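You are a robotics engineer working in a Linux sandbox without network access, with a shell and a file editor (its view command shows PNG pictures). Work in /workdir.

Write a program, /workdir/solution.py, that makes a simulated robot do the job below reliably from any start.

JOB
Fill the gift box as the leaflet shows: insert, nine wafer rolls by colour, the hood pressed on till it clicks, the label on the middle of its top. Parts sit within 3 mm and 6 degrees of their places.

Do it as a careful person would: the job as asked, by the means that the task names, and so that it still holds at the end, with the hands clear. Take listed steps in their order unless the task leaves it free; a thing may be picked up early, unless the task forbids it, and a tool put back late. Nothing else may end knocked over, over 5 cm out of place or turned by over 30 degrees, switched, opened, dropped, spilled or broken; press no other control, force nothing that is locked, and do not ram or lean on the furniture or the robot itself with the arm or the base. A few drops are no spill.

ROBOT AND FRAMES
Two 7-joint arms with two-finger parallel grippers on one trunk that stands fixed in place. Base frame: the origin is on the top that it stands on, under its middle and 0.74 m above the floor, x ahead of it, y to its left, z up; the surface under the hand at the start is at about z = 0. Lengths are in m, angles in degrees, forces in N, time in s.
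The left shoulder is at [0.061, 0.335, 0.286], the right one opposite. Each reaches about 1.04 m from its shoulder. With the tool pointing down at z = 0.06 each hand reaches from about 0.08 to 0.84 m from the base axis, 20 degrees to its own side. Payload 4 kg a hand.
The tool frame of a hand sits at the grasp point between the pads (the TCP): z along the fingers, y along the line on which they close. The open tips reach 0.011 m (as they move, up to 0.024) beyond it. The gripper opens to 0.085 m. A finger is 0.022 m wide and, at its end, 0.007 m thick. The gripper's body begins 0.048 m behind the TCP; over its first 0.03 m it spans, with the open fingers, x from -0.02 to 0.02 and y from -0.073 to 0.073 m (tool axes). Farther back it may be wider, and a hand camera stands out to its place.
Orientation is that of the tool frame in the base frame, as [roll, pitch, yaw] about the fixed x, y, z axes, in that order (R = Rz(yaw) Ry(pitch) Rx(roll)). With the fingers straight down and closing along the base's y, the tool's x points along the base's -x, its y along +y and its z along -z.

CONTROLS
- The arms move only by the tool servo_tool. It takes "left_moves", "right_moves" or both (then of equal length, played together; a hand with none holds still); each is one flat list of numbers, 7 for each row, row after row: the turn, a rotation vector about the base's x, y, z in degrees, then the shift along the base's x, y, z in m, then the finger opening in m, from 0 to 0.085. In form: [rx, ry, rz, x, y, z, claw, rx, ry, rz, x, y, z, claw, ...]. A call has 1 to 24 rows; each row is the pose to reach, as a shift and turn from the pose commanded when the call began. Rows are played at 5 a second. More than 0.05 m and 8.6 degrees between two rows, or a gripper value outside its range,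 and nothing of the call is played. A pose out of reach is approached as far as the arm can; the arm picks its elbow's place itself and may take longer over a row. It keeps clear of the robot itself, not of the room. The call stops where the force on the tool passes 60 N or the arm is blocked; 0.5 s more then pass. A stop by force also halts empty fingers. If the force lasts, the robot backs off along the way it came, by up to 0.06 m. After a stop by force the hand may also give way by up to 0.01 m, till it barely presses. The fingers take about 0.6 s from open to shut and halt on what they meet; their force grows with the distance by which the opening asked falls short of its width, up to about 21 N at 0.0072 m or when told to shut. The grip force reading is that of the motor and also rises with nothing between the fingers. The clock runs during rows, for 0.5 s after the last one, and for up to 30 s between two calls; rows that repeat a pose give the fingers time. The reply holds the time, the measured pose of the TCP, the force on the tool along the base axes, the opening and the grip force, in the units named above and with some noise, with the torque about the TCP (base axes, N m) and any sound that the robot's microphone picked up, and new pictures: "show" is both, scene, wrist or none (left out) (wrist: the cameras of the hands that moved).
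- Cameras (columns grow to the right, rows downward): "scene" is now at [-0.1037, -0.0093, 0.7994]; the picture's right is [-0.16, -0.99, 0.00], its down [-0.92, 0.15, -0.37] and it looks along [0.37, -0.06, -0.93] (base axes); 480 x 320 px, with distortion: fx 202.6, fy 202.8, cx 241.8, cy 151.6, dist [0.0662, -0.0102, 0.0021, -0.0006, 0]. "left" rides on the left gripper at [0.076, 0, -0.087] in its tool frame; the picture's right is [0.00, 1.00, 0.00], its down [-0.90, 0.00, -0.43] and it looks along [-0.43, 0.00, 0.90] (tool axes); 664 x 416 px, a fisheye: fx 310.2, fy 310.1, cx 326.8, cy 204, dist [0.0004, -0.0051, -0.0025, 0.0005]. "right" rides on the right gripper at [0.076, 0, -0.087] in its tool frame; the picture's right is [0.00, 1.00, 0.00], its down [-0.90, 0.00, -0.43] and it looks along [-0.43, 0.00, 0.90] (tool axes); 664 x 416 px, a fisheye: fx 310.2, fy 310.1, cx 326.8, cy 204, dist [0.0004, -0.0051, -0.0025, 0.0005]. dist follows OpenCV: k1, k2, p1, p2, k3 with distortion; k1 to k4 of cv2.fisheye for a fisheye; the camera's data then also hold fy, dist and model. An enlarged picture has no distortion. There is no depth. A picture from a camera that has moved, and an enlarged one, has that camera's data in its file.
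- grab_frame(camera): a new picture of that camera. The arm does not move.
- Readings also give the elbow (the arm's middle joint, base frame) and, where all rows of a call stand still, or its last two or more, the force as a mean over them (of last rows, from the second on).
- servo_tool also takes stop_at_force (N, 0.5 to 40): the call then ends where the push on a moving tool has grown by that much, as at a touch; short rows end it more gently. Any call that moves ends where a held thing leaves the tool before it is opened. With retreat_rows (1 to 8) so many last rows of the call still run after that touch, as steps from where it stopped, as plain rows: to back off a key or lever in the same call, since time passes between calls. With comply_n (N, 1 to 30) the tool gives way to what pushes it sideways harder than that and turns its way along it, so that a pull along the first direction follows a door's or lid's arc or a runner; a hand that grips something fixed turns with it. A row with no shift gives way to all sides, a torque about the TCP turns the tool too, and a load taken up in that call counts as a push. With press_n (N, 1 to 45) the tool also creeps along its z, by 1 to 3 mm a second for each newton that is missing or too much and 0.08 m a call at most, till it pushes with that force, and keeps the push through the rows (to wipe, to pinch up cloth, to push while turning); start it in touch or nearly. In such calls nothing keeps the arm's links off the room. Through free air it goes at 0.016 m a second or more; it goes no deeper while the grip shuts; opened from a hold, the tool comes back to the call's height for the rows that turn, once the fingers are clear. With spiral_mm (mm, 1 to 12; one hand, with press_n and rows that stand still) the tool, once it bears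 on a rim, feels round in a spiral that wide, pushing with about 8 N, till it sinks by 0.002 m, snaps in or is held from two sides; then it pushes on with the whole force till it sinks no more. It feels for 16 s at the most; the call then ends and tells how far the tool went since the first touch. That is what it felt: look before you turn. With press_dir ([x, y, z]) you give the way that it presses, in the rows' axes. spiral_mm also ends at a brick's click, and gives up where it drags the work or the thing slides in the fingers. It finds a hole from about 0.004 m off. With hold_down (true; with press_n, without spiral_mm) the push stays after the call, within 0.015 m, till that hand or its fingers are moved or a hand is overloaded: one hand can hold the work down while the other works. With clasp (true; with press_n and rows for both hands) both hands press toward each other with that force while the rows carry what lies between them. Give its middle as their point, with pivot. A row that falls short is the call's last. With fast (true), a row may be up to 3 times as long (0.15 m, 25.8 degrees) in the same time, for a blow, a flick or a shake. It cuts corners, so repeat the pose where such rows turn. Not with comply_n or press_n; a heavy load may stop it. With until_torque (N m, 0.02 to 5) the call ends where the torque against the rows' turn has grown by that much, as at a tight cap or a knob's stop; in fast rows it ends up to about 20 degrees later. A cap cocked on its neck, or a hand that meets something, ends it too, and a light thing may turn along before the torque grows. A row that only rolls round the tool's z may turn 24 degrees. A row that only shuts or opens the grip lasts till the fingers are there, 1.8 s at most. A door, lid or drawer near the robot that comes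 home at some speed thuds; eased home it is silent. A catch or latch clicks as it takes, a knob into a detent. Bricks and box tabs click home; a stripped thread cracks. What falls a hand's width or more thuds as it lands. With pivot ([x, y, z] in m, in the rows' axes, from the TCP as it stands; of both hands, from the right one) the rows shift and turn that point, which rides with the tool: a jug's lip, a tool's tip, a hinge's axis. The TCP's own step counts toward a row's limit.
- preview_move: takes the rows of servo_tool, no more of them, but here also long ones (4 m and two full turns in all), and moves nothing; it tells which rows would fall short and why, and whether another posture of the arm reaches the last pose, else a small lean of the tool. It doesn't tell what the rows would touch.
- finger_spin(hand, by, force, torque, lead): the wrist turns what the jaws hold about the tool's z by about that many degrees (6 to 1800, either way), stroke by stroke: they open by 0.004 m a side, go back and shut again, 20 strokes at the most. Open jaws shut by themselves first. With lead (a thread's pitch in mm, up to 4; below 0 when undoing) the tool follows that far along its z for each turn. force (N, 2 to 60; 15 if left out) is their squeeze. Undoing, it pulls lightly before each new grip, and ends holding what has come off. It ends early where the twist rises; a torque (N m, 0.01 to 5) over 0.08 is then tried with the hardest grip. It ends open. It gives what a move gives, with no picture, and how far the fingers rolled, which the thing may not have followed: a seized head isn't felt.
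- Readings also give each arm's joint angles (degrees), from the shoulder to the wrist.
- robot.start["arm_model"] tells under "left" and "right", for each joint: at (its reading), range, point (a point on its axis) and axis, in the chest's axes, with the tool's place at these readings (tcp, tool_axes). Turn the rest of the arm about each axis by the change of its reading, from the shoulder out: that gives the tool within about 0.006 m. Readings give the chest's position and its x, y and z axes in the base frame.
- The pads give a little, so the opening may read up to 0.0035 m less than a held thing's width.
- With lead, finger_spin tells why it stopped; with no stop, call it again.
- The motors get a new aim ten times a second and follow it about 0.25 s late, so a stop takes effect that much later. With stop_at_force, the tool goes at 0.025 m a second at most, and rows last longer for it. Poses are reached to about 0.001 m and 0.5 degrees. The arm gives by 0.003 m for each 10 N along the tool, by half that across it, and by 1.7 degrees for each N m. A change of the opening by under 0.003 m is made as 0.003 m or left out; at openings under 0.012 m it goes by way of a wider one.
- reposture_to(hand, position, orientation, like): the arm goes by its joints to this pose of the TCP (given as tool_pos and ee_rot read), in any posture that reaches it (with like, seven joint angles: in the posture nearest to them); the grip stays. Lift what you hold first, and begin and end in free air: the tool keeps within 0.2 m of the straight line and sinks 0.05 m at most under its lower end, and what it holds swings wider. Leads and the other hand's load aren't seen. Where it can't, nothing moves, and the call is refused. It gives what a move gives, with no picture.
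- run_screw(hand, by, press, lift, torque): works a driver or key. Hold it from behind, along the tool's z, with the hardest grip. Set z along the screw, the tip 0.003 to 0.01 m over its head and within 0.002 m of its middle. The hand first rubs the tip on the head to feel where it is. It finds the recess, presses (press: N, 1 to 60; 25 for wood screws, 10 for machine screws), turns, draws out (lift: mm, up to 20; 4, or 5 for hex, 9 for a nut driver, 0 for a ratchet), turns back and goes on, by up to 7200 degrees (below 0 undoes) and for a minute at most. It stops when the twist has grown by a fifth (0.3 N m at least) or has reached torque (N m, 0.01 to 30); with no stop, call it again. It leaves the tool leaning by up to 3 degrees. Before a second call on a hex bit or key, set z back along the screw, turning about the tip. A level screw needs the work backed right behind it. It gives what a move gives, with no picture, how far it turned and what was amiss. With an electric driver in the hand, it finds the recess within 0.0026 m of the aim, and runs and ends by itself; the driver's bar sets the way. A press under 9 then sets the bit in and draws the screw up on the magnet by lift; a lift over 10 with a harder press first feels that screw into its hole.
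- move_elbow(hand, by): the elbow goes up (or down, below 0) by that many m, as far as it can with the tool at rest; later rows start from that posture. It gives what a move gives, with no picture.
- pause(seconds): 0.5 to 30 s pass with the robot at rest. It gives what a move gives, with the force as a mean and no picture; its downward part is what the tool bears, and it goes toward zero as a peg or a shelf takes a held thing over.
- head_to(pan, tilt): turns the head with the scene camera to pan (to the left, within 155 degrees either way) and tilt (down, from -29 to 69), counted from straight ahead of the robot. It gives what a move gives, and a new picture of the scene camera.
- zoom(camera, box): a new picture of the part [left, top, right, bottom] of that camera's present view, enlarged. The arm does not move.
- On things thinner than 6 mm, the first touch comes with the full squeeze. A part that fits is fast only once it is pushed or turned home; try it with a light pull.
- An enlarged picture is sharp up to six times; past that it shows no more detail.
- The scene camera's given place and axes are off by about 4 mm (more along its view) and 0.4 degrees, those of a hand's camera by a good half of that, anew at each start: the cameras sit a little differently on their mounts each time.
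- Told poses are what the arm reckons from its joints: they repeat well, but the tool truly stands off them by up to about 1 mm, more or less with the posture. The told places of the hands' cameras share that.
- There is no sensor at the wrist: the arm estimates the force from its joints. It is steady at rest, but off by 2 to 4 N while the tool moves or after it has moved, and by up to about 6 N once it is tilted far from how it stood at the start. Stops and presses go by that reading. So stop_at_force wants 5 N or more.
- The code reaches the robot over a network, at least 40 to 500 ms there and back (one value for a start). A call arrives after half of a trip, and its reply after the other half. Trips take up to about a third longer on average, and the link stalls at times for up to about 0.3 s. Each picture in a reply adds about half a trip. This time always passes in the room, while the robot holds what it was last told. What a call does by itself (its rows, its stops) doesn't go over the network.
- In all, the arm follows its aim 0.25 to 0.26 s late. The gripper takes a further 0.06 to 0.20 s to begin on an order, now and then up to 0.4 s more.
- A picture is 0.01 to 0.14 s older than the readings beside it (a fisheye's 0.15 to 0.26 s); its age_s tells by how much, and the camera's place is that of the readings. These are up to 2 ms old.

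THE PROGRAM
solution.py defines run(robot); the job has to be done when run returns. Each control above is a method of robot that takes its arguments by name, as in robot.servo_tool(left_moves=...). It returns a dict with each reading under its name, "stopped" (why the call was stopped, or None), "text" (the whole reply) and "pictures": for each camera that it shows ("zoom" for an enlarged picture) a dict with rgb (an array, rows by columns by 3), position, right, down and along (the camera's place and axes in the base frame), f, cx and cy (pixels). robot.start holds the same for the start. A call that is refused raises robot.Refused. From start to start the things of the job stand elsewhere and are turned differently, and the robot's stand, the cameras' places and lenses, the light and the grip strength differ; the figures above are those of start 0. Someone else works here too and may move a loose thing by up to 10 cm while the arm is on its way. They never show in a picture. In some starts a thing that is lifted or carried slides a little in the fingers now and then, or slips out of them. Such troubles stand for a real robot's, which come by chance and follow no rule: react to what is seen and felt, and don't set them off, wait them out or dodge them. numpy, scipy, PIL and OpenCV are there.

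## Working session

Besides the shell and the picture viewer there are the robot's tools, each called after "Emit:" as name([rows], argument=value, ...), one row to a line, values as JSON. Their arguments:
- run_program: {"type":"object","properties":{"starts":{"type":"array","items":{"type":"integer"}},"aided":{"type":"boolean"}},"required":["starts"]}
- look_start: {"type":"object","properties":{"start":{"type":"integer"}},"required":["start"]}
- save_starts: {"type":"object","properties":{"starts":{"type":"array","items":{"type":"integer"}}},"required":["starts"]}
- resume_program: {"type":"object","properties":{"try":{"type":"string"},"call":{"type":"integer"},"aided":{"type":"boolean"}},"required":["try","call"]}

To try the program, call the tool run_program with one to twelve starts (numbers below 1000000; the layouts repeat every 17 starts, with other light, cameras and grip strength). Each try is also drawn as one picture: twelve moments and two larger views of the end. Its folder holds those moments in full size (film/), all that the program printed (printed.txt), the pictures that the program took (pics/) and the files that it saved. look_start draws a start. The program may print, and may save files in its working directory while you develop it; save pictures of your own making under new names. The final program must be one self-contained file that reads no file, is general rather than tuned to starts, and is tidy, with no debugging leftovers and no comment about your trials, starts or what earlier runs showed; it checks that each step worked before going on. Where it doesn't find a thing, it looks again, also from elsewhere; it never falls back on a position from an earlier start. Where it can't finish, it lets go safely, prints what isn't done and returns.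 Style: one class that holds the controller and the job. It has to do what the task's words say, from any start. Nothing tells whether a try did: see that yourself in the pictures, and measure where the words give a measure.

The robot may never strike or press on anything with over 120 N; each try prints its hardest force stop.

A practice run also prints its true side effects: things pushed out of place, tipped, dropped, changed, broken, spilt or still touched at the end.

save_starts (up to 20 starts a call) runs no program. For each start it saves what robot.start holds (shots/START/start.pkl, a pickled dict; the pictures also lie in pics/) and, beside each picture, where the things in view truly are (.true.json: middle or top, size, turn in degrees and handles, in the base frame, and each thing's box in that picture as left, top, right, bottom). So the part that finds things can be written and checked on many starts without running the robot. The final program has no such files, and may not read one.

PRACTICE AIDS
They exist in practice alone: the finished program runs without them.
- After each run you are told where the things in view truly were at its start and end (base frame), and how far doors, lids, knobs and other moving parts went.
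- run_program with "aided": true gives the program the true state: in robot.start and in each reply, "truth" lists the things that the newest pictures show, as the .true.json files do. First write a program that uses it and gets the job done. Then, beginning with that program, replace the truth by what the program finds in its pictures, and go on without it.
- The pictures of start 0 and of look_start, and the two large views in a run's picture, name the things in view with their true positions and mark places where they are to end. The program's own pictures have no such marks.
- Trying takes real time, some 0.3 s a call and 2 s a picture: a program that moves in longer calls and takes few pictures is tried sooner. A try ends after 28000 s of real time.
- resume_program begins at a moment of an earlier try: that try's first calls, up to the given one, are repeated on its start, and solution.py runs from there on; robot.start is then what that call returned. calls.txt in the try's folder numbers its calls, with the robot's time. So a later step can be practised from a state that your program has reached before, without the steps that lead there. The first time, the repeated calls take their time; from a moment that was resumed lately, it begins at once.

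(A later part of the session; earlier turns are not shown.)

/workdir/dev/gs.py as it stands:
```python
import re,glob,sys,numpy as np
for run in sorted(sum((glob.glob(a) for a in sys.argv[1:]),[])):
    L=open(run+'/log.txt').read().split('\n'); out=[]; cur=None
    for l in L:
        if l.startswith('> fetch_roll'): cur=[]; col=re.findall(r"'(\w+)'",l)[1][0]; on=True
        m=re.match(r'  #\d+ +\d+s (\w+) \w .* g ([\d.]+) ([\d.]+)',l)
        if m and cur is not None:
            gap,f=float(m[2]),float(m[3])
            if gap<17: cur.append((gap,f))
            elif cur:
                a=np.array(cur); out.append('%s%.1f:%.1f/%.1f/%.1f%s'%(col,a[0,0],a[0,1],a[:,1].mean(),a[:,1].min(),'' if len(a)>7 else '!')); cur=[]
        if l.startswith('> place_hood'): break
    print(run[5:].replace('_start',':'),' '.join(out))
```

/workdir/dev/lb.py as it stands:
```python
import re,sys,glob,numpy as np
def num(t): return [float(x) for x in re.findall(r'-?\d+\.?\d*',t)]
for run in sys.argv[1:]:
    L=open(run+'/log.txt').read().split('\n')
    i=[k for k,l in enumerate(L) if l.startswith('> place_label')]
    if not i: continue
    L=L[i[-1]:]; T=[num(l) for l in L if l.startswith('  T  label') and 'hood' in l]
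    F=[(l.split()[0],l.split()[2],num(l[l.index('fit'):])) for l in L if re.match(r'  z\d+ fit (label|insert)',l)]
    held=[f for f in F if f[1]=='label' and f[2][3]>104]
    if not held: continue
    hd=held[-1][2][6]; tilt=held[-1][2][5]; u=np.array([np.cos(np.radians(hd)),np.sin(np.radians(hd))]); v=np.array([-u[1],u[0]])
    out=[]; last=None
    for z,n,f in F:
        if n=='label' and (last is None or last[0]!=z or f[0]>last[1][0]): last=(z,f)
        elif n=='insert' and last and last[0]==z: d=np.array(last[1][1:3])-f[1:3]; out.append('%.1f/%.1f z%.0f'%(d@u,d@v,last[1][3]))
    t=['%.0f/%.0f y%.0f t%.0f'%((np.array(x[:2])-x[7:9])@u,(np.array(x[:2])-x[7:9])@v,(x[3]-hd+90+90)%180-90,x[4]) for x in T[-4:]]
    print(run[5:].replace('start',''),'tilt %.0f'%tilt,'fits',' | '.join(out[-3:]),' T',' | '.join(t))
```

Emit:
run_program(starts=[54,59,61,62,63,64,65,66,67,68,69,70], aided=true)

```text
start 54: the program ran to its end; ended at 785 s after 400 calls; force stops 0; side effects: none; picture: runs/052_start54/film.png
truly, at the start (base frame, m): gift box base middle [0.212, -0.076, 0.01], turned -91.0 degrees; holed insert middle [0.136, 0.199, 0.015], turned -96.0 degrees; pink wafer roll middle [0.165, -0.218, 0.048], turned -90.0 degrees; pink wafer roll middle [0.165, -0.27, 0.048], turned -90.0 degrees; pink wafer roll middle [0.165, -0.322, 0.048], turned -90.0 degrees; pink wafer roll middle [0.215, -0.218, 0.048], turned -90.0 degrees; chocolate wafer roll middle [0.215, -0.27, 0.048], turned -90.0 degrees; chocolate wafer roll middle [0.215, -0.322, 0.048], turned -90.0 degrees; green wafer roll middle [0.265, -0.218, 0.048], turned -90.0 degrees; green wafer roll middle [0.265, -0.27, 0.048], turned -90.0 degrees; green wafer roll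 middle [0.265, -0.322, 0.048], turned -90.0 degrees; gift label middle [0.298, 0.01, 0.046], turned -74.0 degrees; clear hood middle [0.263, 0.188, 0.043], turned -85.0 degrees; label block middle [0.323, 0.018, 0.023], turned -74.0 degrees; leaflet middle [0.521, -0.157, 0.133], turned -85.0 degrees; roll rack middle [0.215, -0.27, 0.015], turned -90.0 degrees
truly, at the end (base frame, m): gift box base middle [0.213, -0.077, 0.01], turned -91.0 degrees; holed insert middle [0.214, -0.076, 0.019], turned 89.0 degrees; pink wafer roll middle [0.225, -0.141, 0.047], turned 180.0 degrees; pink wafer roll middle [0.201, -0.093, 0.047], turned -121.0 degrees; pink wafer roll middle [0.203, -0.061, 0.047], turned -91.0 degrees; pink wafer roll middle [0.227, -0.013, 0.047], turned -120.0 degrees; chocolate wafer roll middle [0.226, -0.109, 0.047], turned -105.0 degrees; chocolate wafer roll middle [0.226, -0.045, 0.047], turned -90.0 degrees; green wafer roll middle [0.226, -0.077, 0.047], turned -61.0 degrees; green wafer roll middle [0.201, -0.126, 0.047], turned -75.0 degrees; green wafer roll middle [0.203, -0.029, 0.047], turned -60.0 degrees; gift label middle [0.212, -0.077, 0.096], turned 138.0 degrees; clear hood middle [0.213, -0.077, 0.053], turned -91.0 degrees; tea towel middle [0.174, 0.519, 0.023], its own corners [[0.237, 0.621, 0.034], [0.122, 0.603, 0.001], [0.167, 0.472, 0.058], [0.271, 0.456, 0.005]], 26% lying open; roll rack middle [0.215, -0.27, 0.015], turned -90.0 degrees; leaflet middle [0.521, -0.157, 0.133], turned -85.0 degrees
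The gift box is filled, shut and labelled.

start 59: the program ran to its end; ended at 738 s after 393 calls; force stops 0; side effects: none; picture: runs/052_start59/film.png
truly, at the start (base frame, m): gift box base middle [0.241, 0.013, 0.01], turned 17.0 degrees; holed insert middle [0.204, 0.194, 0.015], turned 99.0 degrees; pink wafer roll middle [0.21, -0.166, 0.048], turned -94.0 degrees; pink wafer roll middle [0.206, -0.217, 0.048], turned -94.0 degrees; pink wafer roll middle [0.202, -0.269, 0.048], turned -94.0 degrees; pink wafer roll middle [0.26, -0.169, 0.048], turned -94.0 degrees; chocolate wafer roll middle [0.256, -0.221, 0.048], turned -94.0 degrees; chocolate wafer roll middle [0.252, -0.273, 0.048], turned -94.0 degrees; green wafer roll middle [0.31, -0.173, 0.048], turned -94.0 degrees; green wafer roll middle [0.306, -0.225, 0.048], turned -94.0 degrees; green wafer roll middle [0.302, -0.277, 0.048], turned -94.0 degrees; gift label middle [0.402, 0.039, 0.046], turned -85.0 degrees; clear hood middle [0.336, 0.245, 0.043], turned -88.0 degrees; leaflet middle [0.586, -0.023, 0.133], turned -90.0 degrees; label block middle [0.428, 0.041, 0.023], turned -85.0 degrees; roll rack middle [0.256, -0.221, 0.015], turned -94.0 degrees
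truly, at the end (base frame, m): gift box base middle [0.236, 0.013, 0.01], turned 17.0 degrees; holed insert middle [0.236, 0.013, 0.019], turned -162.0 degrees; pink wafer roll middle [0.255, 0.006, 0.047], turned -90.0 degrees; pink wafer roll middle [0.294, 0.045, 0.047], turned -30.0 degrees; pink wafer roll middle [0.225, -0.003, 0.047], turned -179.0 degrees; pink wafer roll middle [0.171, 0.005, 0.047], turned -58.0 degrees; chocolate wafer roll middle [0.202, 0.014, 0.047], turned -19.0 degrees; chocolate wafer roll middle [0.263, 0.034, 0.047], turned 2.0 degrees; green wafer roll middle [0.233, 0.025, 0.047], turned -58.0 degrees; green wafer roll middle [0.285, 0.016, 0.047], turned -58.0 degrees; green wafer roll middle [0.193, -0.013, 0.047], turned -29.0 degrees; gift label middle [0.235, 0.013, 0.096], turned 22.0 degrees; clear hood middle [0.236, 0.013, 0.053], turned -163.0 degrees; tea towel middle [0.224, 0.57, 0.023], its own corners [[0.286, 0.671, 0.034], [0.172, 0.653, 0.001], [0.217, 0.522, 0.058], [0.32, 0.506, 0.005]], 26% lying open; roll rack middle [0.256, -0.221, 0.015], turned -94.0 degrees
The gift box is filled, shut and labelled.

start 61: the program ran to its end; ended at 765 s after 395 calls; force stops 0; side effects: none; picture: runs/052_start61/film.png
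truly, at the start (base frame, m): gift box base middle [0.269, 0.012, 0.01], turned 178.0 degrees; holed insert middle [0.202, 0.268, 0.015], turned 119.0 degrees; pink wafer roll middle [0.215, -0.168, 0.048], turned -90.0 degrees; pink wafer roll middle [0.215, -0.22, 0.048], turned -90.0 degrees; pink wafer roll middle [0.215, -0.272, 0.048], turned -90.0 degrees; pink wafer roll middle [0.265, -0.168, 0.048], turned -90.0 degrees; chocolate wafer roll middle [0.265, -0.22, 0.048], turned -90.0 degrees; chocolate wafer roll middle [0.265, -0.272, 0.048], turned -90.0 degrees; green wafer roll middle [0.315, -0.168, 0.048], turned -90.0 degrees; green wafer roll middle [0.315, -0.22, 0.048], turned -90.0 degrees; green wafer roll middle [0.315, -0.272, 0.048], turned -90.0 degrees; gift label middle [0.387, 0.034, 0.046], turned -96.0 degrees; clear hood middle [0.338, 0.235, 0.043], turned -82.0 degrees; leaflet middle [0.567, -0.002, 0.133], turned -88.0 degrees; label block middle [0.412, 0.032, 0.023], turned -96.0 degrees; roll rack middle [0.265, -0.22, 0.015], turned -90.0 degrees
truly, at the end (base frame, m): gift box base middle [0.27, 0.012, 0.01], turned 178.0 degrees; holed insert middle [0.271, 0.012, 0.019], turned 178.0 degrees; pink wafer roll middle [0.336, 0.023, 0.047], turned -107.0 degrees; pink wafer roll middle [0.286, 0.0, 0.047], turned 148.0 degrees; pink wafer roll middle [0.255, 0.001, 0.047], turned 163.0 degrees; pink wafer roll middle [0.208, 0.027, 0.047], turned -62.0 degrees; chocolate wafer roll middle [0.303, 0.022, 0.047], turned -62.0 degrees; chocolate wafer roll middle [0.239, 0.026, 0.047], turned -17.0 degrees; green wafer roll middle [0.271, 0.024, 0.047], turned -62.0 degrees; green wafer roll middle [0.318, -0.002, 0.047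], turned -62.0 degrees; green wafer roll middle [0.222, 0.003, 0.047], turned -46.0 degrees; gift label middle [0.271, 0.012, 0.096], turned 163.0 degrees; clear hood middle [0.27, 0.012, 0.053], turned -2.0 degrees; tea towel middle [0.224, 0.57, 0.023], its own corners [[0.286, 0.671, 0.034], [0.172, 0.653, 0.001], [0.217, 0.522, 0.058], [0.32, 0.506, 0.005]], 26% lying open; roll rack middle [0.265, -0.22, 0.015], turned -90.0 degrees
The gift box is filled, shut and labelled.

start 62: the program ran to its end; ended at 808 s after 450 calls; force stops 0; side effects: none; picture: runs/052_start62/film.png
truly, at the start (base frame, m): gift box base middle [0.272, 0.004, 0.01], turned 122.0 degrees; holed insert middle [0.213, 0.228, 0.015], turned 81.0 degrees; pink wafer roll middle [0.215, -0.168, 0.048], turned -90.0 degrees; pink wafer roll middle [0.215, -0.22, 0.048], turned -90.0 degrees; pink wafer roll middle [0.215, -0.272, 0.048], turned -90.0 degrees; pink wafer roll middle [0.265, -0.168, 0.048], turned -90.0 degrees; chocolate wafer roll middle [0.265, -0.22, 0.048], turned -90.0 degrees; chocolate wafer roll middle [0.265, -0.272, 0.048], turned -90.0 degrees; green wafer roll middle [0.315, -0.168, 0.048], turned -90.0 degrees; green wafer roll middle [0.315, -0.22, 0.048], turned -90.0 degrees; green wafer roll middle [0.315, -0.272, 0.048], turned -90.0 degrees; gift label middle [0.381, 0.076, 0.046], turned -105.0 degrees; clear hood middle [0.338, 0.246, 0.043], turned -98.0 degrees; leaflet middle [0.573, 0.01, 0.133], turned -94.0 degrees; label block middle [0.406, 0.069, 0.023], turned -105.0 degrees; roll rack middle [0.265, -0.22, 0.015], turned -90.0 degrees
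truly, at the end (base frame, m): gift box base middle [0.275, 0.0, 0.01], turned 122.0 degrees; holed insert middle [0.275, 0.0, 0.019], turned -58.0 degrees; pink wafer roll middle [0.294, -0.007, 0.047], turned -104.0 degrees; pink wafer roll middle [0.231, 0.048, 0.047], turned 77.0 degrees; pink wafer roll middle [0.298, -0.06, 0.047], turned 92.0 degrees; pink wafer roll middle [0.277, 0.02, 0.047], turned -73.0 degrees; chocolate wafer roll middle [0.247, 0.021, 0.047], turned 7.0 degrees; chocolate wafer roll middle [0.281, -0.034, 0.047], turned -43.0 degrees; green wafer roll middle [0.311, -0.034, 0.047], turned -75.0 degrees; green wafer roll middle [0.264, -0.006, 0.047], turned -58.0 degrees; green wafer roll middle [0.26, 0.048, 0.047], turned -43.0 degrees; gift label middle [0.275, 0.001, 0.096], turned 139.0 degrees; clear hood middle [0.275, 0.0, 0.053], turned -58.0 degrees; tea towel middle [0.224, 0.57, 0.023], its own corners [[0.286, 0.671, 0.034], [0.172, 0.653, 0.001], [0.217, 0.522, 0.058], [0.32, 0.506, 0.005]], 26% lying open; roll rack middle [0.265, -0.22, 0.015], turned -90.0 degrees
Trouble: the chocolate roll does not come out of the rack.
The gift box is filled, shut and labelled.

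start 63: the program ran to its end; ended at 766 s after 409 calls; force stops 0; side effects: none; picture: runs/052_start63/film.png
truly, at the start (base frame, m): gift box base middle [0.241, 0.054, 0.01], turned 10.0 degrees; holed insert middle [0.18, 0.302, 0.015], turned -87.0 degrees; pink wafer roll middle [0.215, -0.068, 0.048], turned -90.0 degrees; pink wafer roll middle [0.215, -0.12, 0.048], turned -90.0 degrees; pink wafer roll middle [0.215, -0.172, 0.048], turned -90.0 degrees; pink wafer roll middle [0.265, -0.068, 0.048], turned -90.0 degrees; chocolate wafer roll middle [0.265, -0.12, 0.048], turned -90.0 degrees; chocolate wafer roll middle [0.265, -0.172, 0.048], turned -90.0 degrees; green wafer roll middle [0.315, -0.068, 0.048], turned -90.0 degrees; green wafer roll middle [0.315, -0.12, 0.048], turned -90.0 degrees; green wafer roll middle [0.315, -0.172, 0.048], turned -90.0 degrees; gift label middle [0.387, 0.157, 0.046], turned -103.0 degrees; clear hood middle [0.334, 0.293, 0.043], turned -36.0 degrees; leaflet middle [0.585, 0.195, 0.133], turned -88.0 degrees; label block middle [0.412, 0.151, 0.023], turned -103.0 degrees; roll rack middle [0.265, -0.12, 0.015], turned -90.0 degrees
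truly, at the end (base frame, m): gift box base middle [0.246, 0.055, 0.01], turned 9.0 degrees; holed insert middle [0.247, 0.055, 0.019], turned 9.0 degrees; pink wafer roll middle [0.229, 0.064, 0.047], turned -82.0 degrees; pink wafer roll middle [0.312, 0.053, 0.047], turned -81.0 degrees; pink wafer roll middle [0.186, 0.033, 0.047], turned -66.0 degrees; pink wafer roll middle [0.26, 0.07, 0.047], turned -81.0 degrees; chocolate wafer roll middle [0.216, 0.038, 0.047], turned -66.0 degrees; chocolate wafer roll middle [0.28, 0.049, 0.047], turned -65.0 degrees; green wafer roll middle [0.198, 0.06, 0.047], turned -66.0 degrees; green wafer roll middle [0.248, 0.043, 0.047], turned -66.0 degrees; green wafer roll middle [0.292, 0.075, 0.047], turned -66.0 degrees; gift label middle [0.244, 0.055, 0.096], turned 26.0 degrees; clear hood middle [0.246, 0.055, 0.053], turned 9.0 degrees; tea towel middle [0.224, 0.67, 0.023], its own corners [[0.286, 0.771, 0.034], [0.172, 0.753, 0.001], [0.217, 0.622, 0.058], [0.32, 0.606, 0.005]], 26% lying open; roll rack middle [0.265, -0.12, 0.015], turned -90.0 degrees
The gift box is filled, shut and labelled.

start 64: the program ran to its end; ended at 961 s after 417 calls; force stops 0; side effects: none; picture: runs/052_start64/film.png
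truly, at the start (base frame, m): gift box base middle [0.197, 0.014, 0.01], turned 137.0 degrees; holed insert middle [0.162, 0.322, 0.015], turned 79.0 degrees; pink wafer roll middle [0.165, -0.118, 0.048], turned -90.0 degrees; pink wafer roll middle [0.165, -0.17, 0.048], turned -90.0 degrees; pink wafer roll middle [0.165, -0.222, 0.048], turned -90.0 degrees; pink wafer roll middle [0.215, -0.118, 0.048], turned -90.0 degrees; chocolate wafer roll middle [0.215, -0.17, 0.048], turned -90.0 degrees; chocolate wafer roll middle [0.215, -0.222, 0.048], turned -90.0 degrees; green wafer roll middle [0.265, -0.118, 0.048], turned -90.0 degrees; green wafer roll middle [0.265, -0.17, 0.048], turned -90.0 degrees; green wafer roll middle [0.265, -0.222, 0.048], turned -90.0 degrees; gift label middle [0.342, 0.103, 0.046], turned -81.0 degrees; clear hood middle [0.281, 0.342, 0.043], turned 102.0 degrees; leaflet middle [0.528, 0.087, 0.133], turned -88.0 degrees; label block middle [0.367, 0.107, 0.023], turned -81.0 degrees; roll rack middle [0.215, -0.17, 0.015], turned -90.0 degrees
truly, at the end (base frame, m): gift box base middle [0.202, 0.01, 0.01], turned 136.0 degrees; holed insert middle [0.202, 0.01, 0.019], turned -44.0 degrees; pink wafer roll middle [0.223, 0.007, 0.047], turned -88.0 degrees; pink wafer roll middle [0.239, -0.043, 0.047], turned 76.0 degrees; pink wafer roll middle [0.149, 0.046, 0.047], turned -89.0 degrees; pink wafer roll middle [0.199, 0.029, 0.047], turned -74.0 degrees; chocolate wafer roll middle [0.171, 0.022, 0.047], turned -60.0 degrees; chocolate wafer roll middle [0.216, -0.022, 0.047], turned 91.0 degrees; green wafer roll middle [0.246, -0.016, 0.047], turned -74.0 degrees; green wafer roll middle [0.193, 0.001, 0.047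], turned -59.0 degrees; green wafer roll middle [0.177, 0.052, 0.047], turned -44.0 degrees; gift label middle [0.201, 0.01, 0.096], turned 132.0 degrees; clear hood middle [0.202, 0.01, 0.053], turned 137.0 degrees; tea towel middle [0.174, 0.62, 0.023], its own corners [[0.236, 0.721, 0.034], [0.122, 0.703, 0.001], [0.167, 0.572, 0.058], [0.27, 0.556, 0.005]], 26% lying open; roll rack middle [0.215, -0.17, 0.015], turned -90.0 degrees
The gift box is filled, shut and labelled.

start 65: the program ran to its end; ended at 912 s after 427 calls; force stops 0; side effects: none; picture: runs/052_start65/film.png
truly, at the start (base frame, m): gift box base middle [0.32, 0.041, 0.01], turned -10.0 degrees; holed insert middle [0.243, 0.205, 0.015], turned -96.0 degrees; pink wafer roll middle [0.261, -0.17, 0.048], turned -89.0 degrees; pink wafer roll middle [0.262, -0.222, 0.048], turned -89.0 degrees; pink wafer roll middle [0.262, -0.274, 0.048], turned -89.0 degrees; pink wafer roll middle [0.311, -0.169, 0.048], turned -89.0 degrees; chocolate wafer roll middle [0.312, -0.221, 0.048], turned -89.0 degrees; chocolate wafer roll middle [0.312, -0.273, 0.048], turned -89.0 degrees; green wafer roll middle [0.361, -0.169, 0.048], turned -89.0 degrees; green wafer roll middle [0.362, -0.221, 0.048], turned -89.0 degrees; green wafer roll middle [0.362, -0.273, 0.048], turned -89.0 degrees; gift label middle [0.433, 0.047, 0.046], turned -91.0 degrees; clear hood middle [0.356, 0.249, 0.043], turned -93.0 degrees; roll rack middle [0.312, -0.221, 0.015], turned -89.0 degrees; leaflet middle [0.608, -0.006, 0.133], turned -91.0 degrees; label block middle [0.459, 0.046, 0.023], turned -91.0 degrees
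truly, at the end (base frame, m): gift box base middle [0.323, 0.046, 0.01], turned -8.0 degrees; holed insert middle [0.322, 0.046, 0.019], turned -8.0 degrees; pink wafer roll middle [0.307, 0.061, 0.047], turned -69.0 degrees; pink wafer roll middle [0.383, 0.025, 0.047], turned -67.0 degrees; pink wafer roll middle [0.258, 0.043, 0.047], turned -53.0 degrees; pink wafer roll middle [0.34, 0.056, 0.047], turned -67.0 degrees; chocolate wafer roll middle [0.288, 0.04, 0.047], turned -53.0 degrees; chocolate wafer roll middle [0.352, 0.029, 0.047], turned -52.0 degrees; green wafer roll middle [0.372, 0.052, 0.047], turned -68.0 degrees; green wafer roll middle [0.32, 0.034, 0.047], turned -53.0 degrees; green wafer roll middle [0.276, 0.065, 0.047], turned -38.0 degrees; gift label middle [0.323, 0.046, 0.096], turned 173.0 degrees; clear hood middle [0.323, 0.046, 0.053], turned -8.0 degrees; tea towel middle [0.274, 0.57, 0.023], its own corners [[0.336, 0.671, 0.034], [0.222, 0.653, 0.001], [0.267, 0.522, 0.058], [0.37, 0.506, 0.005]], 26% lying open; roll rack middle [0.312, -0.221, 0.015], turned -89.0 degrees
The gift box is filled, shut and labelled.

start 66: the program ran to its end; ended at 726 s after 397 calls; force stops 0; side effects: none; picture: runs/052_start66/film.png
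truly, at the start (base frame, m): gift box base middle [0.237, 0.052, 0.01], turned 152.0 degrees; holed insert middle [0.188, 0.314, 0.015], turned 65.0 degrees; pink wafer roll middle [0.215, -0.118, 0.048], turned -90.0 degrees; pink wafer roll middle [0.215, -0.17, 0.048], turned -90.0 degrees; pink wafer roll middle [0.215, -0.222, 0.048], turned -90.0 degrees; pink wafer roll middle [0.265, -0.118, 0.048], turned -90.0 degrees; chocolate wafer roll middle [0.265, -0.17, 0.048], turned -90.0 degrees; chocolate wafer roll middle [0.265, -0.222, 0.048], turned -90.0 degrees; green wafer roll middle [0.315, -0.118, 0.048], turned -90.0 degrees; green wafer roll middle [0.315, -0.17, 0.048], turned -90.0 degrees; green wafer roll middle [0.315, -0.222, 0.048], turned -90.0 degrees; gift label middle [0.375, 0.086, 0.046], turned -91.0 degrees; clear hood middle [0.33, 0.282, 0.043], turned -93.0 degrees; label block middle [0.401, 0.086, 0.023], turned -91.0 degrees; leaflet middle [0.572, -0.021, 0.133], turned -86.0 degrees; roll rack middle [0.265, -0.17, 0.015], turned -90.0 degrees
truly, at the end (base frame, m): gift box base middle [0.242, 0.053, 0.01], turned 152.0 degrees; holed insert middle [0.242, 0.053, 0.019], turned -27.0 degrees; pink wafer roll middle [0.233, 0.071, 0.047], turned -72.0 degrees; pink wafer roll middle [0.179, 0.071, 0.047], turned 93.0 degrees; pink wafer roll middle [0.294, 0.013, 0.047], turned 63.0 degrees; pink wafer roll middle [0.262, 0.056, 0.047], turned -72.0 degrees; chocolate wafer roll middle [0.208, 0.057, 0.047], turned -57.0 degrees; chocolate wafer roll middle [0.266, 0.028, 0.047], turned -57.0 degrees; green wafer roll middle [0.205, 0.085, 0.047], turned -57.0 degrees; green wafer roll middle [0.29, 0.041, 0.047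], turned -57.0 degrees; green wafer roll middle [0.238, 0.043, 0.047], turned -43.0 degrees; gift label middle [0.242, 0.054, 0.096], turned 153.0 degrees; clear hood middle [0.242, 0.053, 0.053], turned -28.0 degrees; tea towel middle [0.224, 0.62, 0.023], its own corners [[0.286, 0.721, 0.034], [0.172, 0.703, 0.001], [0.217, 0.572, 0.058], [0.32, 0.556, 0.005]], 26% lying open; roll rack middle [0.265, -0.17, 0.015], turned -90.0 degrees
The gift box is filled, shut and labelled.

start 67: the program ran to its end; ended at 753 s after 406 calls; force stops 0; side effects: none; picture: runs/052_start67/film.png
truly, at the start (base frame, m): gift box base middle [0.287, -0.141, 0.01], turned -175.0 degrees; holed insert middle [0.267, 0.055, 0.015], turned 150.0 degrees; pink wafer roll middle [0.265, -0.268, 0.048], turned -90.0 degrees; pink wafer roll middle [0.265, -0.32, 0.048], turned -90.0 degrees; pink wafer roll middle [0.265, -0.372, 0.048], turned -90.0 degrees; pink wafer roll middle [0.315, -0.268, 0.048], turned -90.0 degrees; chocolate wafer roll middle [0.315, -0.32, 0.048], turned -90.0 degrees; chocolate wafer roll middle [0.315, -0.372, 0.048], turned -90.0 degrees; green wafer roll middle [0.365, -0.268, 0.048], turned -90.0 degrees; green wafer roll middle [0.365, -0.32, 0.048], turned -90.0 degrees; green wafer roll middle [0.365, -0.372, 0.048], turned -90.0 degrees; gift label middle [0.405, 0.019, 0.046], turned -123.0 degrees; clear hood middle [0.362, 0.189, 0.043], turned 171.0 degrees; leaflet middle [0.643, -0.189, 0.133], turned -90.0 degrees; label block middle [0.427, 0.005, 0.023], turned -123.0 degrees; roll rack middle [0.315, -0.32, 0.015], turned -90.0 degrees
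truly, at the end (base frame, m): gift box base middle [0.288, -0.142, 0.01], turned -174.0 degrees; holed insert middle [0.287, -0.143, 0.019], turned 6.0 degrees; pink wafer roll middle [0.271, -0.133, 0.047], turned -24.0 degrees; pink wafer roll middle [0.302, -0.128, 0.047], turned -9.0 degrees; pink wafer roll middle [0.225, -0.161, 0.047], turned -11.0 degrees; pink wafer roll middle [0.352, -0.148, 0.047], turned -69.0 degrees; chocolate wafer roll middle [0.32, -0.151, 0.047], turned -54.0 degrees; chocolate wafer roll middle [0.257, -0.159, 0.047], turned -39.0 degrees; green wafer roll middle [0.239, -0.135, 0.047], turned -54.0 degrees; green wafer roll middle [0.287, -0.154, 0.047], turned -54.0 degrees; green wafer roll middle [0.334, -0.125, 0.047], turned -38.0 degrees; gift label middle [0.287, -0.142, 0.096], turned 177.0 degrees; clear hood middle [0.288, -0.142, 0.053], turned 6.0 degrees; tea towel middle [0.274, 0.469, 0.023], its own corners [[0.337, 0.571, 0.034], [0.222, 0.553, 0.001], [0.267, 0.422, 0.058], [0.371, 0.406, 0.005]], 26% lying open; roll rack middle [0.315, -0.32, 0.015], turned -90.0 degrees; leaflet middle [0.643, -0.189, 0.133], turned -90.0 degrees
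The gift box is filled, shut and labelled.

start 68: the program ran to its end; ended at 780 s after 397 calls; force stops 0; side effects: none; picture: runs/052_start68/film.png
truly, at the start (base frame, m): gift box base middle [0.246, -0.003, 0.01], turned 116.0 degrees; holed insert middle [0.193, 0.294, 0.015], turned -115.0 degrees; pink wafer roll middle [0.215, -0.168, 0.048], turned -90.0 degrees; pink wafer roll middle [0.215, -0.22, 0.048], turned -90.0 degrees; pink wafer roll middle [0.215, -0.272, 0.048], turned -90.0 degrees; pink wafer roll middle [0.265, -0.168, 0.048], turned -90.0 degrees; chocolate wafer roll middle [0.265, -0.22, 0.048], turned -90.0 degrees; chocolate wafer roll middle [0.265, -0.272, 0.048], turned -90.0 degrees; green wafer roll middle [0.315, -0.168, 0.048], turned -90.0 degrees; green wafer roll middle [0.315, -0.22, 0.048], turned -90.0 degrees; green wafer roll middle [0.315, -0.272, 0.048], turned -90.0 degrees; gift label middle [0.385, 0.103, 0.046], turned -104.0 degrees; clear hood middle [0.309, 0.214, 0.043], turned -93.0 degrees; leaflet middle [0.58, -0.001, 0.133], turned -88.0 degrees; label block middle [0.41, 0.097, 0.023], turned -104.0 degrees; roll rack middle [0.265, -0.22, 0.015], turned -90.0 degrees
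truly, at the end (base frame, m): gift box base middle [0.246, 0.0, 0.01], turned 116.0 degrees; holed insert middle [0.247, -0.001, 0.019], turned -64.0 degrees; pink wafer roll middle [0.265, -0.008, 0.047], turned -109.0 degrees; pink wafer roll middle [0.251, 0.02, 0.047], turned -94.0 degrees; pink wafer roll middle [0.208, 0.053, 0.047], turned 86.0 degrees; pink wafer roll middle [0.263, -0.063, 0.047], turned -79.0 degrees; chocolate wafer roll middle [0.249, -0.034, 0.047], turned -64.0 degrees; chocolate wafer roll middle [0.222, 0.023, 0.047], turned -49.0 degrees; green wafer roll middle [0.236, -0.005, 0.047], turned -65.0 degrees; green wafer roll middle [0.237, 0.048, 0.047], turned -49.0 degrees; green wafer roll middle [0.28, -0.039, 0.047], turned -50.0 degrees; gift label middle [0.247, -0.002, 0.096], turned 150.0 degrees; clear hood middle [0.246, 0.0, 0.053], turned 116.0 degrees; tea towel middle [0.224, 0.57, 0.023], its own corners [[0.286, 0.671, 0.034], [0.172, 0.653, 0.001], [0.217, 0.522, 0.058], [0.32, 0.506, 0.005]], 26% lying open; roll rack middle [0.265, -0.22, 0.015], turned -90.0 degrees
The gift box is filled, shut and labelled.

start 69: the program ran to its end; ended at 759 s after 398 calls; force stops 0; side effects: none; picture: runs/052_start69/film.png
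truly, at the start (base frame, m): gift box base middle [0.293, -0.139, 0.01], turned 40.0 degrees; holed insert middle [0.23, 0.103, 0.015], turned -94.0 degrees; pink wafer roll middle [0.265, -0.268, 0.048], turned -90.0 degrees; pink wafer roll middle [0.265, -0.32, 0.048], turned -90.0 degrees; pink wafer roll middle [0.265, -0.372, 0.048], turned -90.0 degrees; pink wafer roll middle [0.315, -0.268, 0.048], turned -90.0 degrees; chocolate wafer roll middle [0.315, -0.32, 0.048], turned -90.0 degrees; chocolate wafer roll middle [0.315, -0.372, 0.048], turned -90.0 degrees; green wafer roll middle [0.365, -0.268, 0.048], turned -90.0 degrees; green wafer roll middle [0.365, -0.32, 0.048], turned -90.0 degrees; green wafer roll middle [0.365, -0.372, 0.048], turned -90.0 degrees; gift label middle [0.42, -0.031, 0.046], turned -89.0 degrees; clear hood middle [0.376, 0.118, 0.043], turned -70.0 degrees; roll rack middle [0.315, -0.32, 0.015], turned -90.0 degrees; leaflet middle [0.632, -0.025, 0.133], turned -90.0 degrees; label block middle [0.446, -0.031, 0.023], turned -89.0 degrees
truly, at the end (base frame, m): gift box base middle [0.295, -0.14, 0.01], turned 41.0 degrees; holed insert middle [0.295, -0.141, 0.019], turned -139.0 degrees; pink wafer roll middle [0.29, -0.16, 0.047], turned -154.0 degrees; pink wafer roll middle [0.335, -0.089, 0.047], turned 26.0 degrees; pink wafer roll middle [0.239, -0.174, 0.047], turned 40.0 degrees; pink wafer roll middle [0.315, -0.139, 0.047], turned -65.0 degrees; chocolate wafer roll middle [0.263, -0.153, 0.047], turned -49.0 degrees; chocolate wafer roll middle [0.311, -0.11, 0.047], turned -33.0 degrees; green wafer roll middle [0.339, -0.119, 0.047], turned -66.0 degrees; green wafer roll middle [0.287, -0.132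, 0.047], turned -49.0 degrees; green wafer roll middle [0.266, -0.182, 0.047], turned -49.0 degrees; gift label middle [0.294, -0.141, 0.096], turned 42.0 degrees; clear hood middle [0.295, -0.14, 0.053], turned 41.0 degrees; tea towel middle [0.274, 0.469, 0.023], its own corners [[0.337, 0.571, 0.034], [0.222, 0.553, 0.001], [0.267, 0.422, 0.058], [0.371, 0.406, 0.005]], 26% lying open; roll rack middle [0.315, -0.32, 0.015], turned -90.0 degrees
The gift box is filled, shut and labelled.

start 70: the program ran to its end; ended at 779 s after 413 calls; force stops 0; side effects: none; picture: runs/052_start70/film.png
truly, at the start (base frame, m): gift box base middle [0.245, 0.01, 0.01], turned -46.0 degrees; holed insert middle [0.216, 0.294, 0.015], turned -84.0 degrees; pink wafer roll middle [0.215, -0.168, 0.048], turned -90.0 degrees; pink wafer roll middle [0.215, -0.22, 0.048], turned -90.0 degrees; pink wafer roll middle [0.215, -0.272, 0.048], turned -90.0 degrees; pink wafer roll middle [0.265, -0.168, 0.048], turned -90.0 degrees; chocolate wafer roll middle [0.265, -0.22, 0.048], turned -90.0 degrees; chocolate wafer roll middle [0.265, -0.272, 0.048], turned -90.0 degrees; green wafer roll middle [0.315, -0.168, 0.048], turned -90.0 degrees; green wafer roll middle [0.315, -0.22, 0.048], turned -90.0 degrees; green wafer roll middle [0.315, -0.272, 0.048], turned -90.0 degrees; gift label middle [0.362, 0.056, 0.046], turned -67.0 degrees; clear hood middle [0.298, 0.275, 0.043], turned -93.0 degrees; leaflet middle [0.59, -0.071, 0.133], turned -90.0 degrees; roll rack middle [0.265, -0.22, 0.015], turned -90.0 degrees; label block middle [0.386, 0.066, 0.023], turned -67.0 degrees
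truly, at the end (base frame, m): gift box base middle [0.248, 0.01, 0.01], turned -45.0 degrees; holed insert middle [0.248, 0.01, 0.019], turned 135.0 degrees; pink wafer roll middle [0.302, -0.026, 0.047], turned -90.0 degrees; pink wafer roll middle [0.228, 0.013, 0.047], turned 90.0 degrees; pink wafer roll middle [0.251, -0.01, 0.047], turned 105.0 degrees; pink wafer roll middle [0.212, 0.065, 0.047], turned -60.0 degrees; chocolate wafer roll middle [0.279, -0.004, 0.047], turned -60.0 degrees; chocolate wafer roll middle [0.234, 0.042, 0.047], turned -60.0 degrees; green wafer roll middle [0.258, 0.019, 0.047], turned -61.0 degrees; green wafer roll middle [0.206, 0.036, 0.047], turned -45.0 degrees; green wafer roll middle [0.274, -0.032, 0.047], turned -30.0 degrees; gift label middle [0.248, 0.009, 0.096], turned 136.0 degrees; clear hood middle [0.248, 0.01, 0.053], turned -45.0 degrees; tea towel middle [0.224, 0.569, 0.023], its own corners [[0.287, 0.671, 0.034], [0.172, 0.653, 0.001], [0.217, 0.522, 0.058], [0.321, 0.506, 0.005]], 26% lying open; roll rack middle [0.265, -0.22, 0.015], turned -90.0 degrees
The gift box is filled, shut and labelled.
```

```bash
cd /workdir; python dev/lb.py runs/052_* ; for r in runs/052_*; do grep "^V" $r/log.txt | cut -c1-130; done; python dev/gs.py 'runs/052*' | tail -20
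```

```text
052_54 tilt 20 fits 1.0/-1.1 z96 | 1.3/-1.1 z96 | 1.3/-1.1 z96  T 6/-1 y4 t24 | 1/-1 y4 t3 | 1/-1 y4 t2 | 1/-1 y4 t0
052_59 tilt 20 fits 3.7/0.9 z109 | -0.1/0.9 z96 | 0.1/1.3 z96  T 6/1 y4 t27 | 1/-0 y5 t3 | 1/-0 y5 t2 | 0/1 y5 t0
052_61 tilt 20 fits 4.3/-0.7 z109 | 0.5/0.1 z96 | 0.5/0.1 z96  T 5/1 y0 t23 | 0/0 y0 t3 | 0/0 y0 t3 | 0/0 y0 t0
052_62 tilt 20 fits 3.4/-0.2 z109 | 0.1/-0.2 z96 | -0.0/-0.1 z96  T 4/-1 y2 t25 | 0/0 y2 t3 | 0/0 y2 t3 | 0/0 y2 t0
052_63 tilt 20 fits 4.4/2.0 z109 | 0.1/1.6 z96 | 0.7/2.0 z96  T 5/2 y2 t25 | -0/2 y2 t2 | -0/2 y2 t2 | 1/3 y2 t0
052_64 tilt 20 fits 3.5/-1.1 z108 | 0.1/-0.8 z96 | 0.1/-0.7 z96  T 5/-1 y-3 t22 | 0/0 y-4 t3 | 0/0 y-4 t3 | -1/-1 y-4 t0
052_65 tilt 20 fits 3.1/0.2 z109 | 0.5/0.6 z96 | 0.4/0.7 z96  T 5/-0 y1 t31 | 0/0 y1 t5 | 0/0 y1 t4 | -1/-0 y1 t0
052_66 tilt 20 fits 3.2/0.1 z109 | -0.8/-0.1 z96 | -0.8/-0.1 z96  T 4/-0 y0 t27 | -1/-0 y0 t3 | -1/-0 y0 t2 | -1/-0 y0 t0
052_67 tilt 20 fits 3.6/-0.1 z108 | -0.2/-0.6 z96 | -0.4/-0.7 z96  T 5/-0 y6 t28 | 0/-1 y6 t1 | 0/-1 y6 t1 | 0/-1 y6 t0
052_68 tilt 20 fits 4.5/1.2 z109 | 0.8/0.6 z96 | 0.7/0.9 z96  T 6/2 y3 t25 | 1/2 y4 t4 | 1/2 y4 t3 | 0/1 y4 t0
052_69 tilt 20 fits 4.3/0.1 z108 | 0.5/0.3 z96 | 0.6/0.0 z96  T 5/1 y1 t23 | 1/1 y1 t15 | -0/1 y1 t3 | -0/1 y1 t0
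052_70 tilt 20 fits 4.0/0.2 z109 | 0.5/0.2 z96 | 0.5/0.4 z96  T 6/0 y1 t22 | 0/0 y1 t2 | 0/0 y1 t2 | 0/0 y1 t0
V nsert [-1.  1. 19.] y0 t0 |  hood [ 0.  0. 53.] y0 t0 | label [ 0. -1. 96.] y49 t0 | rolls p-64/13/47/t0 g-48/-11/47/t0 c-32/12/
V nsert [ 0.  0. 19.] y1 t0 |  hood [ 0.  0. 53.] y0 t0 | label [-1.   0.3 96. ] y5 t0 | rolls p-64/11/47/t0 g-49/-12/47/t0 c-32/1
V nsert [-1. -0. 19.] y0 t0 |  hood [ 0. -0. 53.] y0 t0 | label [-1. -0. 96.] y-15 t0 | rolls p-66/-13/47/t0 g-48/12/47/t0 c-33/-1
V nsert [-0.  0. 19.] y0 t0 |  hood [-0.  0. 53.] y0 t0 | label [ 0.8 -0.5 96. ] y17 t0 | rolls p-63/12/47/t0 g-48/-13/47/t0 c-32/
V nsert [ 1.  -0.2 19. ] y0 t0 |  hood [-0.  0. 53.] y0 t0 | label [-2.   0.3 96. ] y17 t0 | rolls p-63/-12/47/t0 g-47/12/47/t0 c-
V nsert [ 0.  0. 19.] y0 t0 |  hood [ 0.  0. 53.] y1 t0 | label [ 0.7  0.7 96. ] y-4 t0 | rolls p-63/12/47/t0 g-50/-12/47/t0 c-32/
V nsert [-1.  -0.1 19. ] y0 t0 |  hood [ 0.  0. 53.] y0 t0 | label [ 0.  0. 96.] y1 t0 | rolls p-64/-12/47/t0 g-49/12/47/t0 c-34/-
V nsert [ 0.  0. 19.] y1 t0 |  hood [ 0.  0. 53.] y0 t0 | label [ 0.5 -0.9 96. ] y1 t0 | rolls p-65/11/47/t0 g-48/-12/47/t0 c-33/1
V nsert [ 1.1  0.9 19. ] y0 t0 |  hood [ 0.  0. 53.] y0 t0 | label [ 1.  -0.1 96. ] y-9 t0 | rolls p-63/13/47/t0 g-48/-12/47/t0 c-
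V nsert [-1.3 -0.5 19. ] y0 t0 |  hood [ 0.  0. 53.] y0 t0 | label [-2.2 -0.  96. ] y34 t0 | rolls p-64/12/47/t0 g-50/-13/47/t0 c-
V nsert [-0.7 -0.8 19. ] y0 t0 |  hood [ 0.  0. 53.] y0 t0 | label [-1.4 -0.1 96. ] y1 t0 | rolls p-65/11/47/t0 g-49/-13/47/t0 c-3
V nsert [ 0.  0. 19.] y0 t0 |  hood [ 0.  0. 53.] y0 t0 | label [ 0.7 -0.7 96. ] y1 t0 | rolls p-64/13/47/t0 g-48/-11/47/t0 c-33/1
052:54 p14.8:0.8/0.6/0.2 p15.2:0.7/0.7/0.4 p14.4:1.5/1.5/1.1 p14.8:1.5/1.2/0.8 c14.8:1.2/1.0/0.6 c15.2:0.8/0.7/0.3 g14.8:1.1/0.9/0.2 g14.8:1.2/0.7/0.4 g15.2:0.4/0.4/0.2
052:59 p15.2:0.7/0.7/0.4 p14.5:1.7/1.2/0.8 p14.7:0.5/0.9/0.5 p14.7:0.8/0.9/0.3 c14.7:0.9/0.9/0.3 c14.5:1.6/1.6/0.9 g14.5:1.2/1.4/0.9 g14.7:1.2/0.9/0.6 g14.7:0.1/0.7/0.1
052:61 p14.4:0.9/0.8/0.3 p14.8:1.2/1.0/0.5 p14.8:0.1/0.2/0.0 p14.4:1.4/1.1/0.7 c14.8:1.2/1.4/0.9 c15.2:0.6/0.8/0.4 g14.8:1.5/1.3/0.8 g15.2:0.7/0.8/0.3 g14.4:0.7/0.9/0.2
052:62 p14.4:0.9/1.1/0.7 p14.8:0.8/0.9/0.5 p15.1:0.5/0.6/0.1 p14.8:1.5/1.2/0.8 c14.4:0.0/0.1/0.0! c14.8:0.0/0.1/0.0! c14.8:0.9/0.8/0.4 c15.1:0.5/0.6/0.2 g14.4:1.5/1.1/0.7 g14.8:0.6/1.0/0.6 g15.1:0.4/0.5/0.0
052:63 p14.7:1.3/1.4/1.1 p15.1:1.3/0.8/0.5 p14.7:1.4/1.3/0.8 p15.1:1.4/0.8/0.3 c15.1:0.7/0.5/0.1 c14.5:0.4/0.7/0.4 g15.1:0.6/0.4/0.1 g14.5:1.0/1.0/0.6 g14.7:1.1/1.1/0.6
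052:64 p14.8:0.2/0.9/0.2 p14.4:1.4/1.4/0.8 p14.8:1.1/0.9/0.6 p14.8:0.9/0.9/0.5 c15.2:0.7/0.6/0.4 c14.4:1.4/1.1/0.6 g15.2:0.1/0.4/0.1 g14.4:1.0/1.1/0.9 g14.8:1.4/1.0/0.4
052:65 p14.1:0.0/0.4/0.0 p14.7:1.0/0.9/0.5 p15.3:0.7/0.6/0.0 p14.4:0.3/0.9/0.3 c14.7:0.6/0.9/0.4 c15.3:1.4/1.0/0.7 g14.7:0.8/1.2/0.8 g14.7:0.9/0.8/0.4 g14.1:0.1/0.5/0.1
052:66 p14.3:1.1/1.0/0.6 p14.9:1.2/1.1/0.5 p15.1:0.9/0.8/0.3 p14.9:1.2/1.5/1.0 c15.1:1.2/0.8/0.4 c14.9:1.0/1.4/0.9 g15.1:0.3/0.5/0.2 g14.9:1.5/1.3/0.8 g14.9:0.5/0.8/0.3
052:67 p15.1:0.9/0.5/0.2 p14.4:1.0/1.1/0.7 p14.4:1.0/0.9/0.6 p13.7:4.9/4.7/4.0 c15.1:1.0/0.8/0.5 c14.4:1.0/1.2/1.0 g14.9:1.5/1.4/1.1 g14.9:1.4/1.1/0.6 g15.1:0.9/0.7/0.1
052:68 p14.4:1.1/0.9/0.3 p14.4:1.0/0.8/0.4 p14.8:0.9/0.8/0.0 p14.8:1.0/0.6/0.2 c14.8:1.7/1.2/0.8 c14.8:0.6/0.6/0.3 g15.2:0.2/0.6/0.0 g14.4:0.8/1.0/0.8 g14.4:1.2/0.7/0.5
052:69 p15.2:0.9/0.5/0.2 p14.4:1.3/0.8/0.1 p14.4:0.8/0.7/0.4 p14.7:1.0/1.0/0.5 c14.7:0.9/1.3/0.9 c14.7:0.8/0.6/0.3 g14.7:0.6/0.5/0.0 g15.2:0.6/0.6/0.1 g14.7:1.2/1.6/1.1
052:70 p15.2:0.1/0.4/0.1 p14.4:0.2/0.8/0.2 p14.9:0.0/0.7/0.0 p15.2:0.8/0.8/0.2 c15.2:0.5/0.7/0.2 c14.4:0.7/0.9/0.4 g14.9:1.1/1.1/0.8 g14.9:1.1/0.9/0.4 g15.2:0.4/0.4/0.0
```

```bash
cd /workdir && cat dev/lb.py; for k in 63 68; do echo == $k; sed -n '/> aim_label/,$p' runs/052_start$k/log.txt | grep "fit \|^  T \|ser . .*press_n" | cut -c1-150 | head -22; done
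```

```text
import re,sys,glob,numpy as np
def num(t): return [float(x) for x in re.findall(r'-?\d+\.?\d*',t)]
for run in sys.argv[1:]:
    L=open(run+'/log.txt').read().split('\n')
    i=[k for k,l in enumerate(L) if l.startswith('> place_label')]
    if not i: continue
    L=L[i[-1]:]; T=[num(l) for l in L if l.startswith('  T  label') and 'hood' in l]
    F=[(l.split()[0],l.split()[2],num(l[l.index('fit'):])) for l in L if re.match(r'  z\d+ fit (label|insert)',l)]
    held=[f for f in F if f[1]=='label' and f[2][3]>104]
    if not held: continue
    hd=held[-1][2][6]; tilt=held[-1][2][5]; u=np.array([np.cos(np.radians(hd)),np.sin(np.radians(hd))]); v=np.array([-u[1],u[0]])
    out=[]; last=None
    for z,n,f in F:
        if n=='label' and (last is None or last[0]!=z or f[0]>last[1][0]): last=(z,f)
        elif n=='insert' and last and last[0]==z: d=np.array(last[1][1:3])-f[1:3]; out.append('%.1f/%.1f z%.0f'%(d@u,d@v,last[1][3]))
    t=['%.0f/%.0f y%.0f t%.0f'%((np.array(x[:2])-x[7:9])@u,(np.array(x[:2])-x[7:9])@v,(x[3]-hd+90+90)%180-90,x[4]) for x in T[-4:]]
    print(run[5:].replace('start',''),'tilt %.0f'%tilt,'fits',' | '.join(out[-3:]),' T',' | '.join(t))
== 63
  z356 fit label 0.96 [243.0 57.9 148.2|-0.0 20.1 114.0] d [-1.5 -0.3 -0.0|-0.0 0.0 0.0] 
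  z356 fit insert 0.84 [245.9 53.5 4.2|0.0 0.0 9.1] d [-0.5 -0.9 0.2|0.0 0.0 0.1] 
  T  label [241, 59, 110] yaw 26.0 tilt 21 z [101, 119] |  hood [246, 55, 53] yaw 9.0 tilt 0 z [10, 96]
  z360 fit label 0.98 [242.5 57.2 108.8|-0.0 20.1 114.0] d [-1.9 0.2 0.0|-0.0 0.0 0.0] 
  z360 fit insert 0.87 [246.1 54.0 4.2|0.0 0.0 9.1] d [-0.5 -1.0 0.2|0.0 0.0 0.3] 
  T  label [242, 59, 106] yaw 26.0 tilt 21 z [97, 115] |  hood [246, 55, 53] yaw 9.0 tilt 0 z [10, 96]
  T  label [242, 59, 105] yaw 26.0 tilt 25 z [95, 115] |  hood [246, 55, 53] yaw 9.0 tilt 0 z [10, 96]
  #366 693s ser l [236.6, 71.9, 120.5] [-180.0, 0.3, 114.2] F [0.7, 2.5, 9.1] g 0.0 13.5 {'press_n': 10, 'hold_down': True, 'press_dir': [0, 0, -1]}  
  T  label [244, 54, 97] yaw 26.0 tilt 2 z [96, 98] |  hood [246, 55, 53] yaw 9.0 tilt 0 z [10, 96]
  T  label [244, 54, 97] yaw 26.0 tilt 2 z [96, 98] |  hood [246, 55, 53] yaw 9.0 tilt 0 z [10, 96]
  T  label [243, 55, 96] yaw 26.0 tilt 0 z [96, 97] |  hood [246, 55, 53] yaw 9.0 tilt 0 z [10, 96]
  z376 fit label 0.76 [243.8 54.1 96.2|0.0 0.0 -170.9] d [-2.0 0.3 0.0|0.0 0.0 -0.0] 
  z376 fit label 0.80 [244.2 53.7 96.2|0.0 0.0 -170.9] d [0.1 0.3 0.0|0.0 0.0 -0.0] 
  z376 fit insert 0.91 [245.7 54.3 4.1|0.0 0.0 9.1] d [-0.5 -0.9 0.1|0.0 0.0 0.0] 
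  z383 fit insert 0.74 [245.7 54.4 4.3|0.0 0.0 9.1] d [-0.6 -0.6 0.3|0.0 0.0 0.2] 
  #385 723s ser l [244.0, 54.1, 120.6] [-179.7, 0.0, 99.1] F [0.7, 2.0, 10.1] g 0.0 13.5 {'press_n': 10, 'press_dir': [0, 0, -1]}  
  #388 728s ser l [229.9, 51.4, 120.6] [179.8, 0.2, 99.1] F [0.9, 2.2, 9.1] g 0.0 12.8 {'press_n': 10, 'press_dir': [0, 0, -1]}  
  #391 734s ser l [246.7, 39.5, 120.7] [179.8, 0.2, 99.1] F [-1.4, 1.5, 10.3] g 0.0 13.1 {'press_n': 10, 'press_dir': [0, 0, -1]}  
  #394 739s ser l [257.8, 56.6, 120.8] [-179.7, 0.1, 99.1] F [-0.6, 1.8, 8.1] g 0.0 13.1 {'press_n': 10, 'press_dir': [0, 0, -1]}  
  #397 745s ser l [241.7, 68.3, 120.7] [180.0, 0.0, 99.1] F [1.7, 4.1, 10.2] g 0.0 13.1 {'press_n': 10, 'press_dir': [0, 0, -1]}  
  z402 fit insert 0.73 [246.4 54.0 4.2|0.0 0.0 9.0] d [-0.6 -0.7 0.2|0.0 0.0 0.3] 
  z404 fit label 0.78 [244.3 53.9 96.2|0.0 0.0 -170.9] d [-0.1 1.2 0.0|0.0 0.0 0.0] 
== 68
  z344 fit label 0.98 [242.5 -8.3 147.8|-0.1 19.7 -124.0] d [-2.6 0.3 -0.0|0.0 0.0 0.0] 
  z344 fit insert 0.90 [245.9 -3.1 4.1|0.0 0.0 -64.1] d [0.2 0.7 0.1|0.0 0.0 0.3] 
  T  label [243, -9, 110] yaw 149.0 tilt 20 z [102, 119] |  hood [245, -2, 53] yaw 116.0 tilt 0 z [10, 96]
  z348 fit label 0.98 [244.4 -7.0 108.7|0.3 19.9 -124.0] d [-2.0 0.9 -0.0|-0.0 0.0 0.0] 
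  z348 fit insert 0.99 [245.9 -2.6 4.1|0.0 0.0 -64.1] d [0.1 0.7 0.1|0.0 0.0 0.3] 
  T  label [243, -9, 106] yaw 149.0 tilt 20 z [97, 115] |  hood [245, -2, 53] yaw 116.0 tilt 0 z [10, 96]
  T  label [243, -8, 105] yaw 149.0 tilt 25 z [95, 115] |  hood [245, -2, 53] yaw 116.0 tilt 0 z [10, 96]
  #354 704s ser r [235.0, -20.2, 120.5] [179.9, 0.1, -139.0] F [-1.6, -2.4, 9.5] g 0.0 33.9 {'press_n': 10, 'hold_down': True, 'press_dir': [0, 0, -1]
  T  label [247, -3, 97] yaw 150.0 tilt 4 z [96, 99] |  hood [246, -1, 53] yaw 116.0 tilt 0 z [10, 96]
  T  label [247, -3, 97] yaw 150.0 tilt 3 z [96, 98] |  hood [246, -1, 53] yaw 116.0 tilt 0 z [10, 96]
  T  label [247, -3, 96] yaw 150.0 tilt 0 z [96, 97] |  hood [246, -2, 53] yaw 116.0 tilt 0 z [10, 96]
  z364 fit label 0.93 [246.2 -2.8 96.1|0.0 0.0 -64.2] d [-0.2 2.3 0.0|0.0 0.0 -0.0] 
  z364 fit insert 0.98 [246.1 -1.8 3.9|0.0 0.0 -64.2] d [0.1 1.0 -0.1|0.0 0.0 0.2] 
  z371 fit insert 0.75 [246.2 -1.6 4.0|0.0 0.0 -64.1] d [0.2 0.3 -0.0|0.0 0.0 0.1] 
  #373 736s ser r [246.6, -2.4, 120.5] [180.0, 0.0, -154.0] F [-2.0, -2.3, 10.6] g 0.0 34.0 {'press_n': 10, 'press_dir': [0, 0, -1]}  
  #376 742s ser r [252.8, -14.7, 120.3] [-180.0, 0.0, -154.4] F [-2.8, -1.5, 10.4] g 0.0 34.1 {'press_n': 10, 'press_dir': [0, 0, -1]}  
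  #379 747s ser r [259.5, 4.0, 120.4] [-179.9, 0.0, -154.0] F [0.2, -2.0, 10.6] g 0.0 34.2 {'press_n': 10, 'press_dir': [0, 0, -1]}  
  #382 753s ser r [240.2, 10.7, 120.4] [179.9, 0.0, -154.5] F [-2.2, -1.3, 9.8] g 0.0 34.0 {'press_n': 10, 'press_dir': [0, 0, -1]}  
  #385 759s ser r [233.8, -7.4, 120.4] [180.0, 0.0, -154.5] F [-1.8, -2.5, 10.2] g 0.0 33.9 {'press_n': 10, 'press_dir': [0, 0, -1]}  
  z390 fit insert 0.86 [246.7 -0.2 4.0|0.0 0.0 -64.1] d [0.0 0.3 0.0|0.0 0.0 0.0] 
  z392 fit label 0.97 [247.2 -1.4 96.0|0.0 0.0 -64.3] d [-0.8 1.0 0.0|0.0 0.0 0.0] 
  z392 fit insert 0.83 [246.9 -0.3 4.1|0.0 0.0 -64.1] d [0.2 0.4 0.1|0.0 0.0 0.3] 
```

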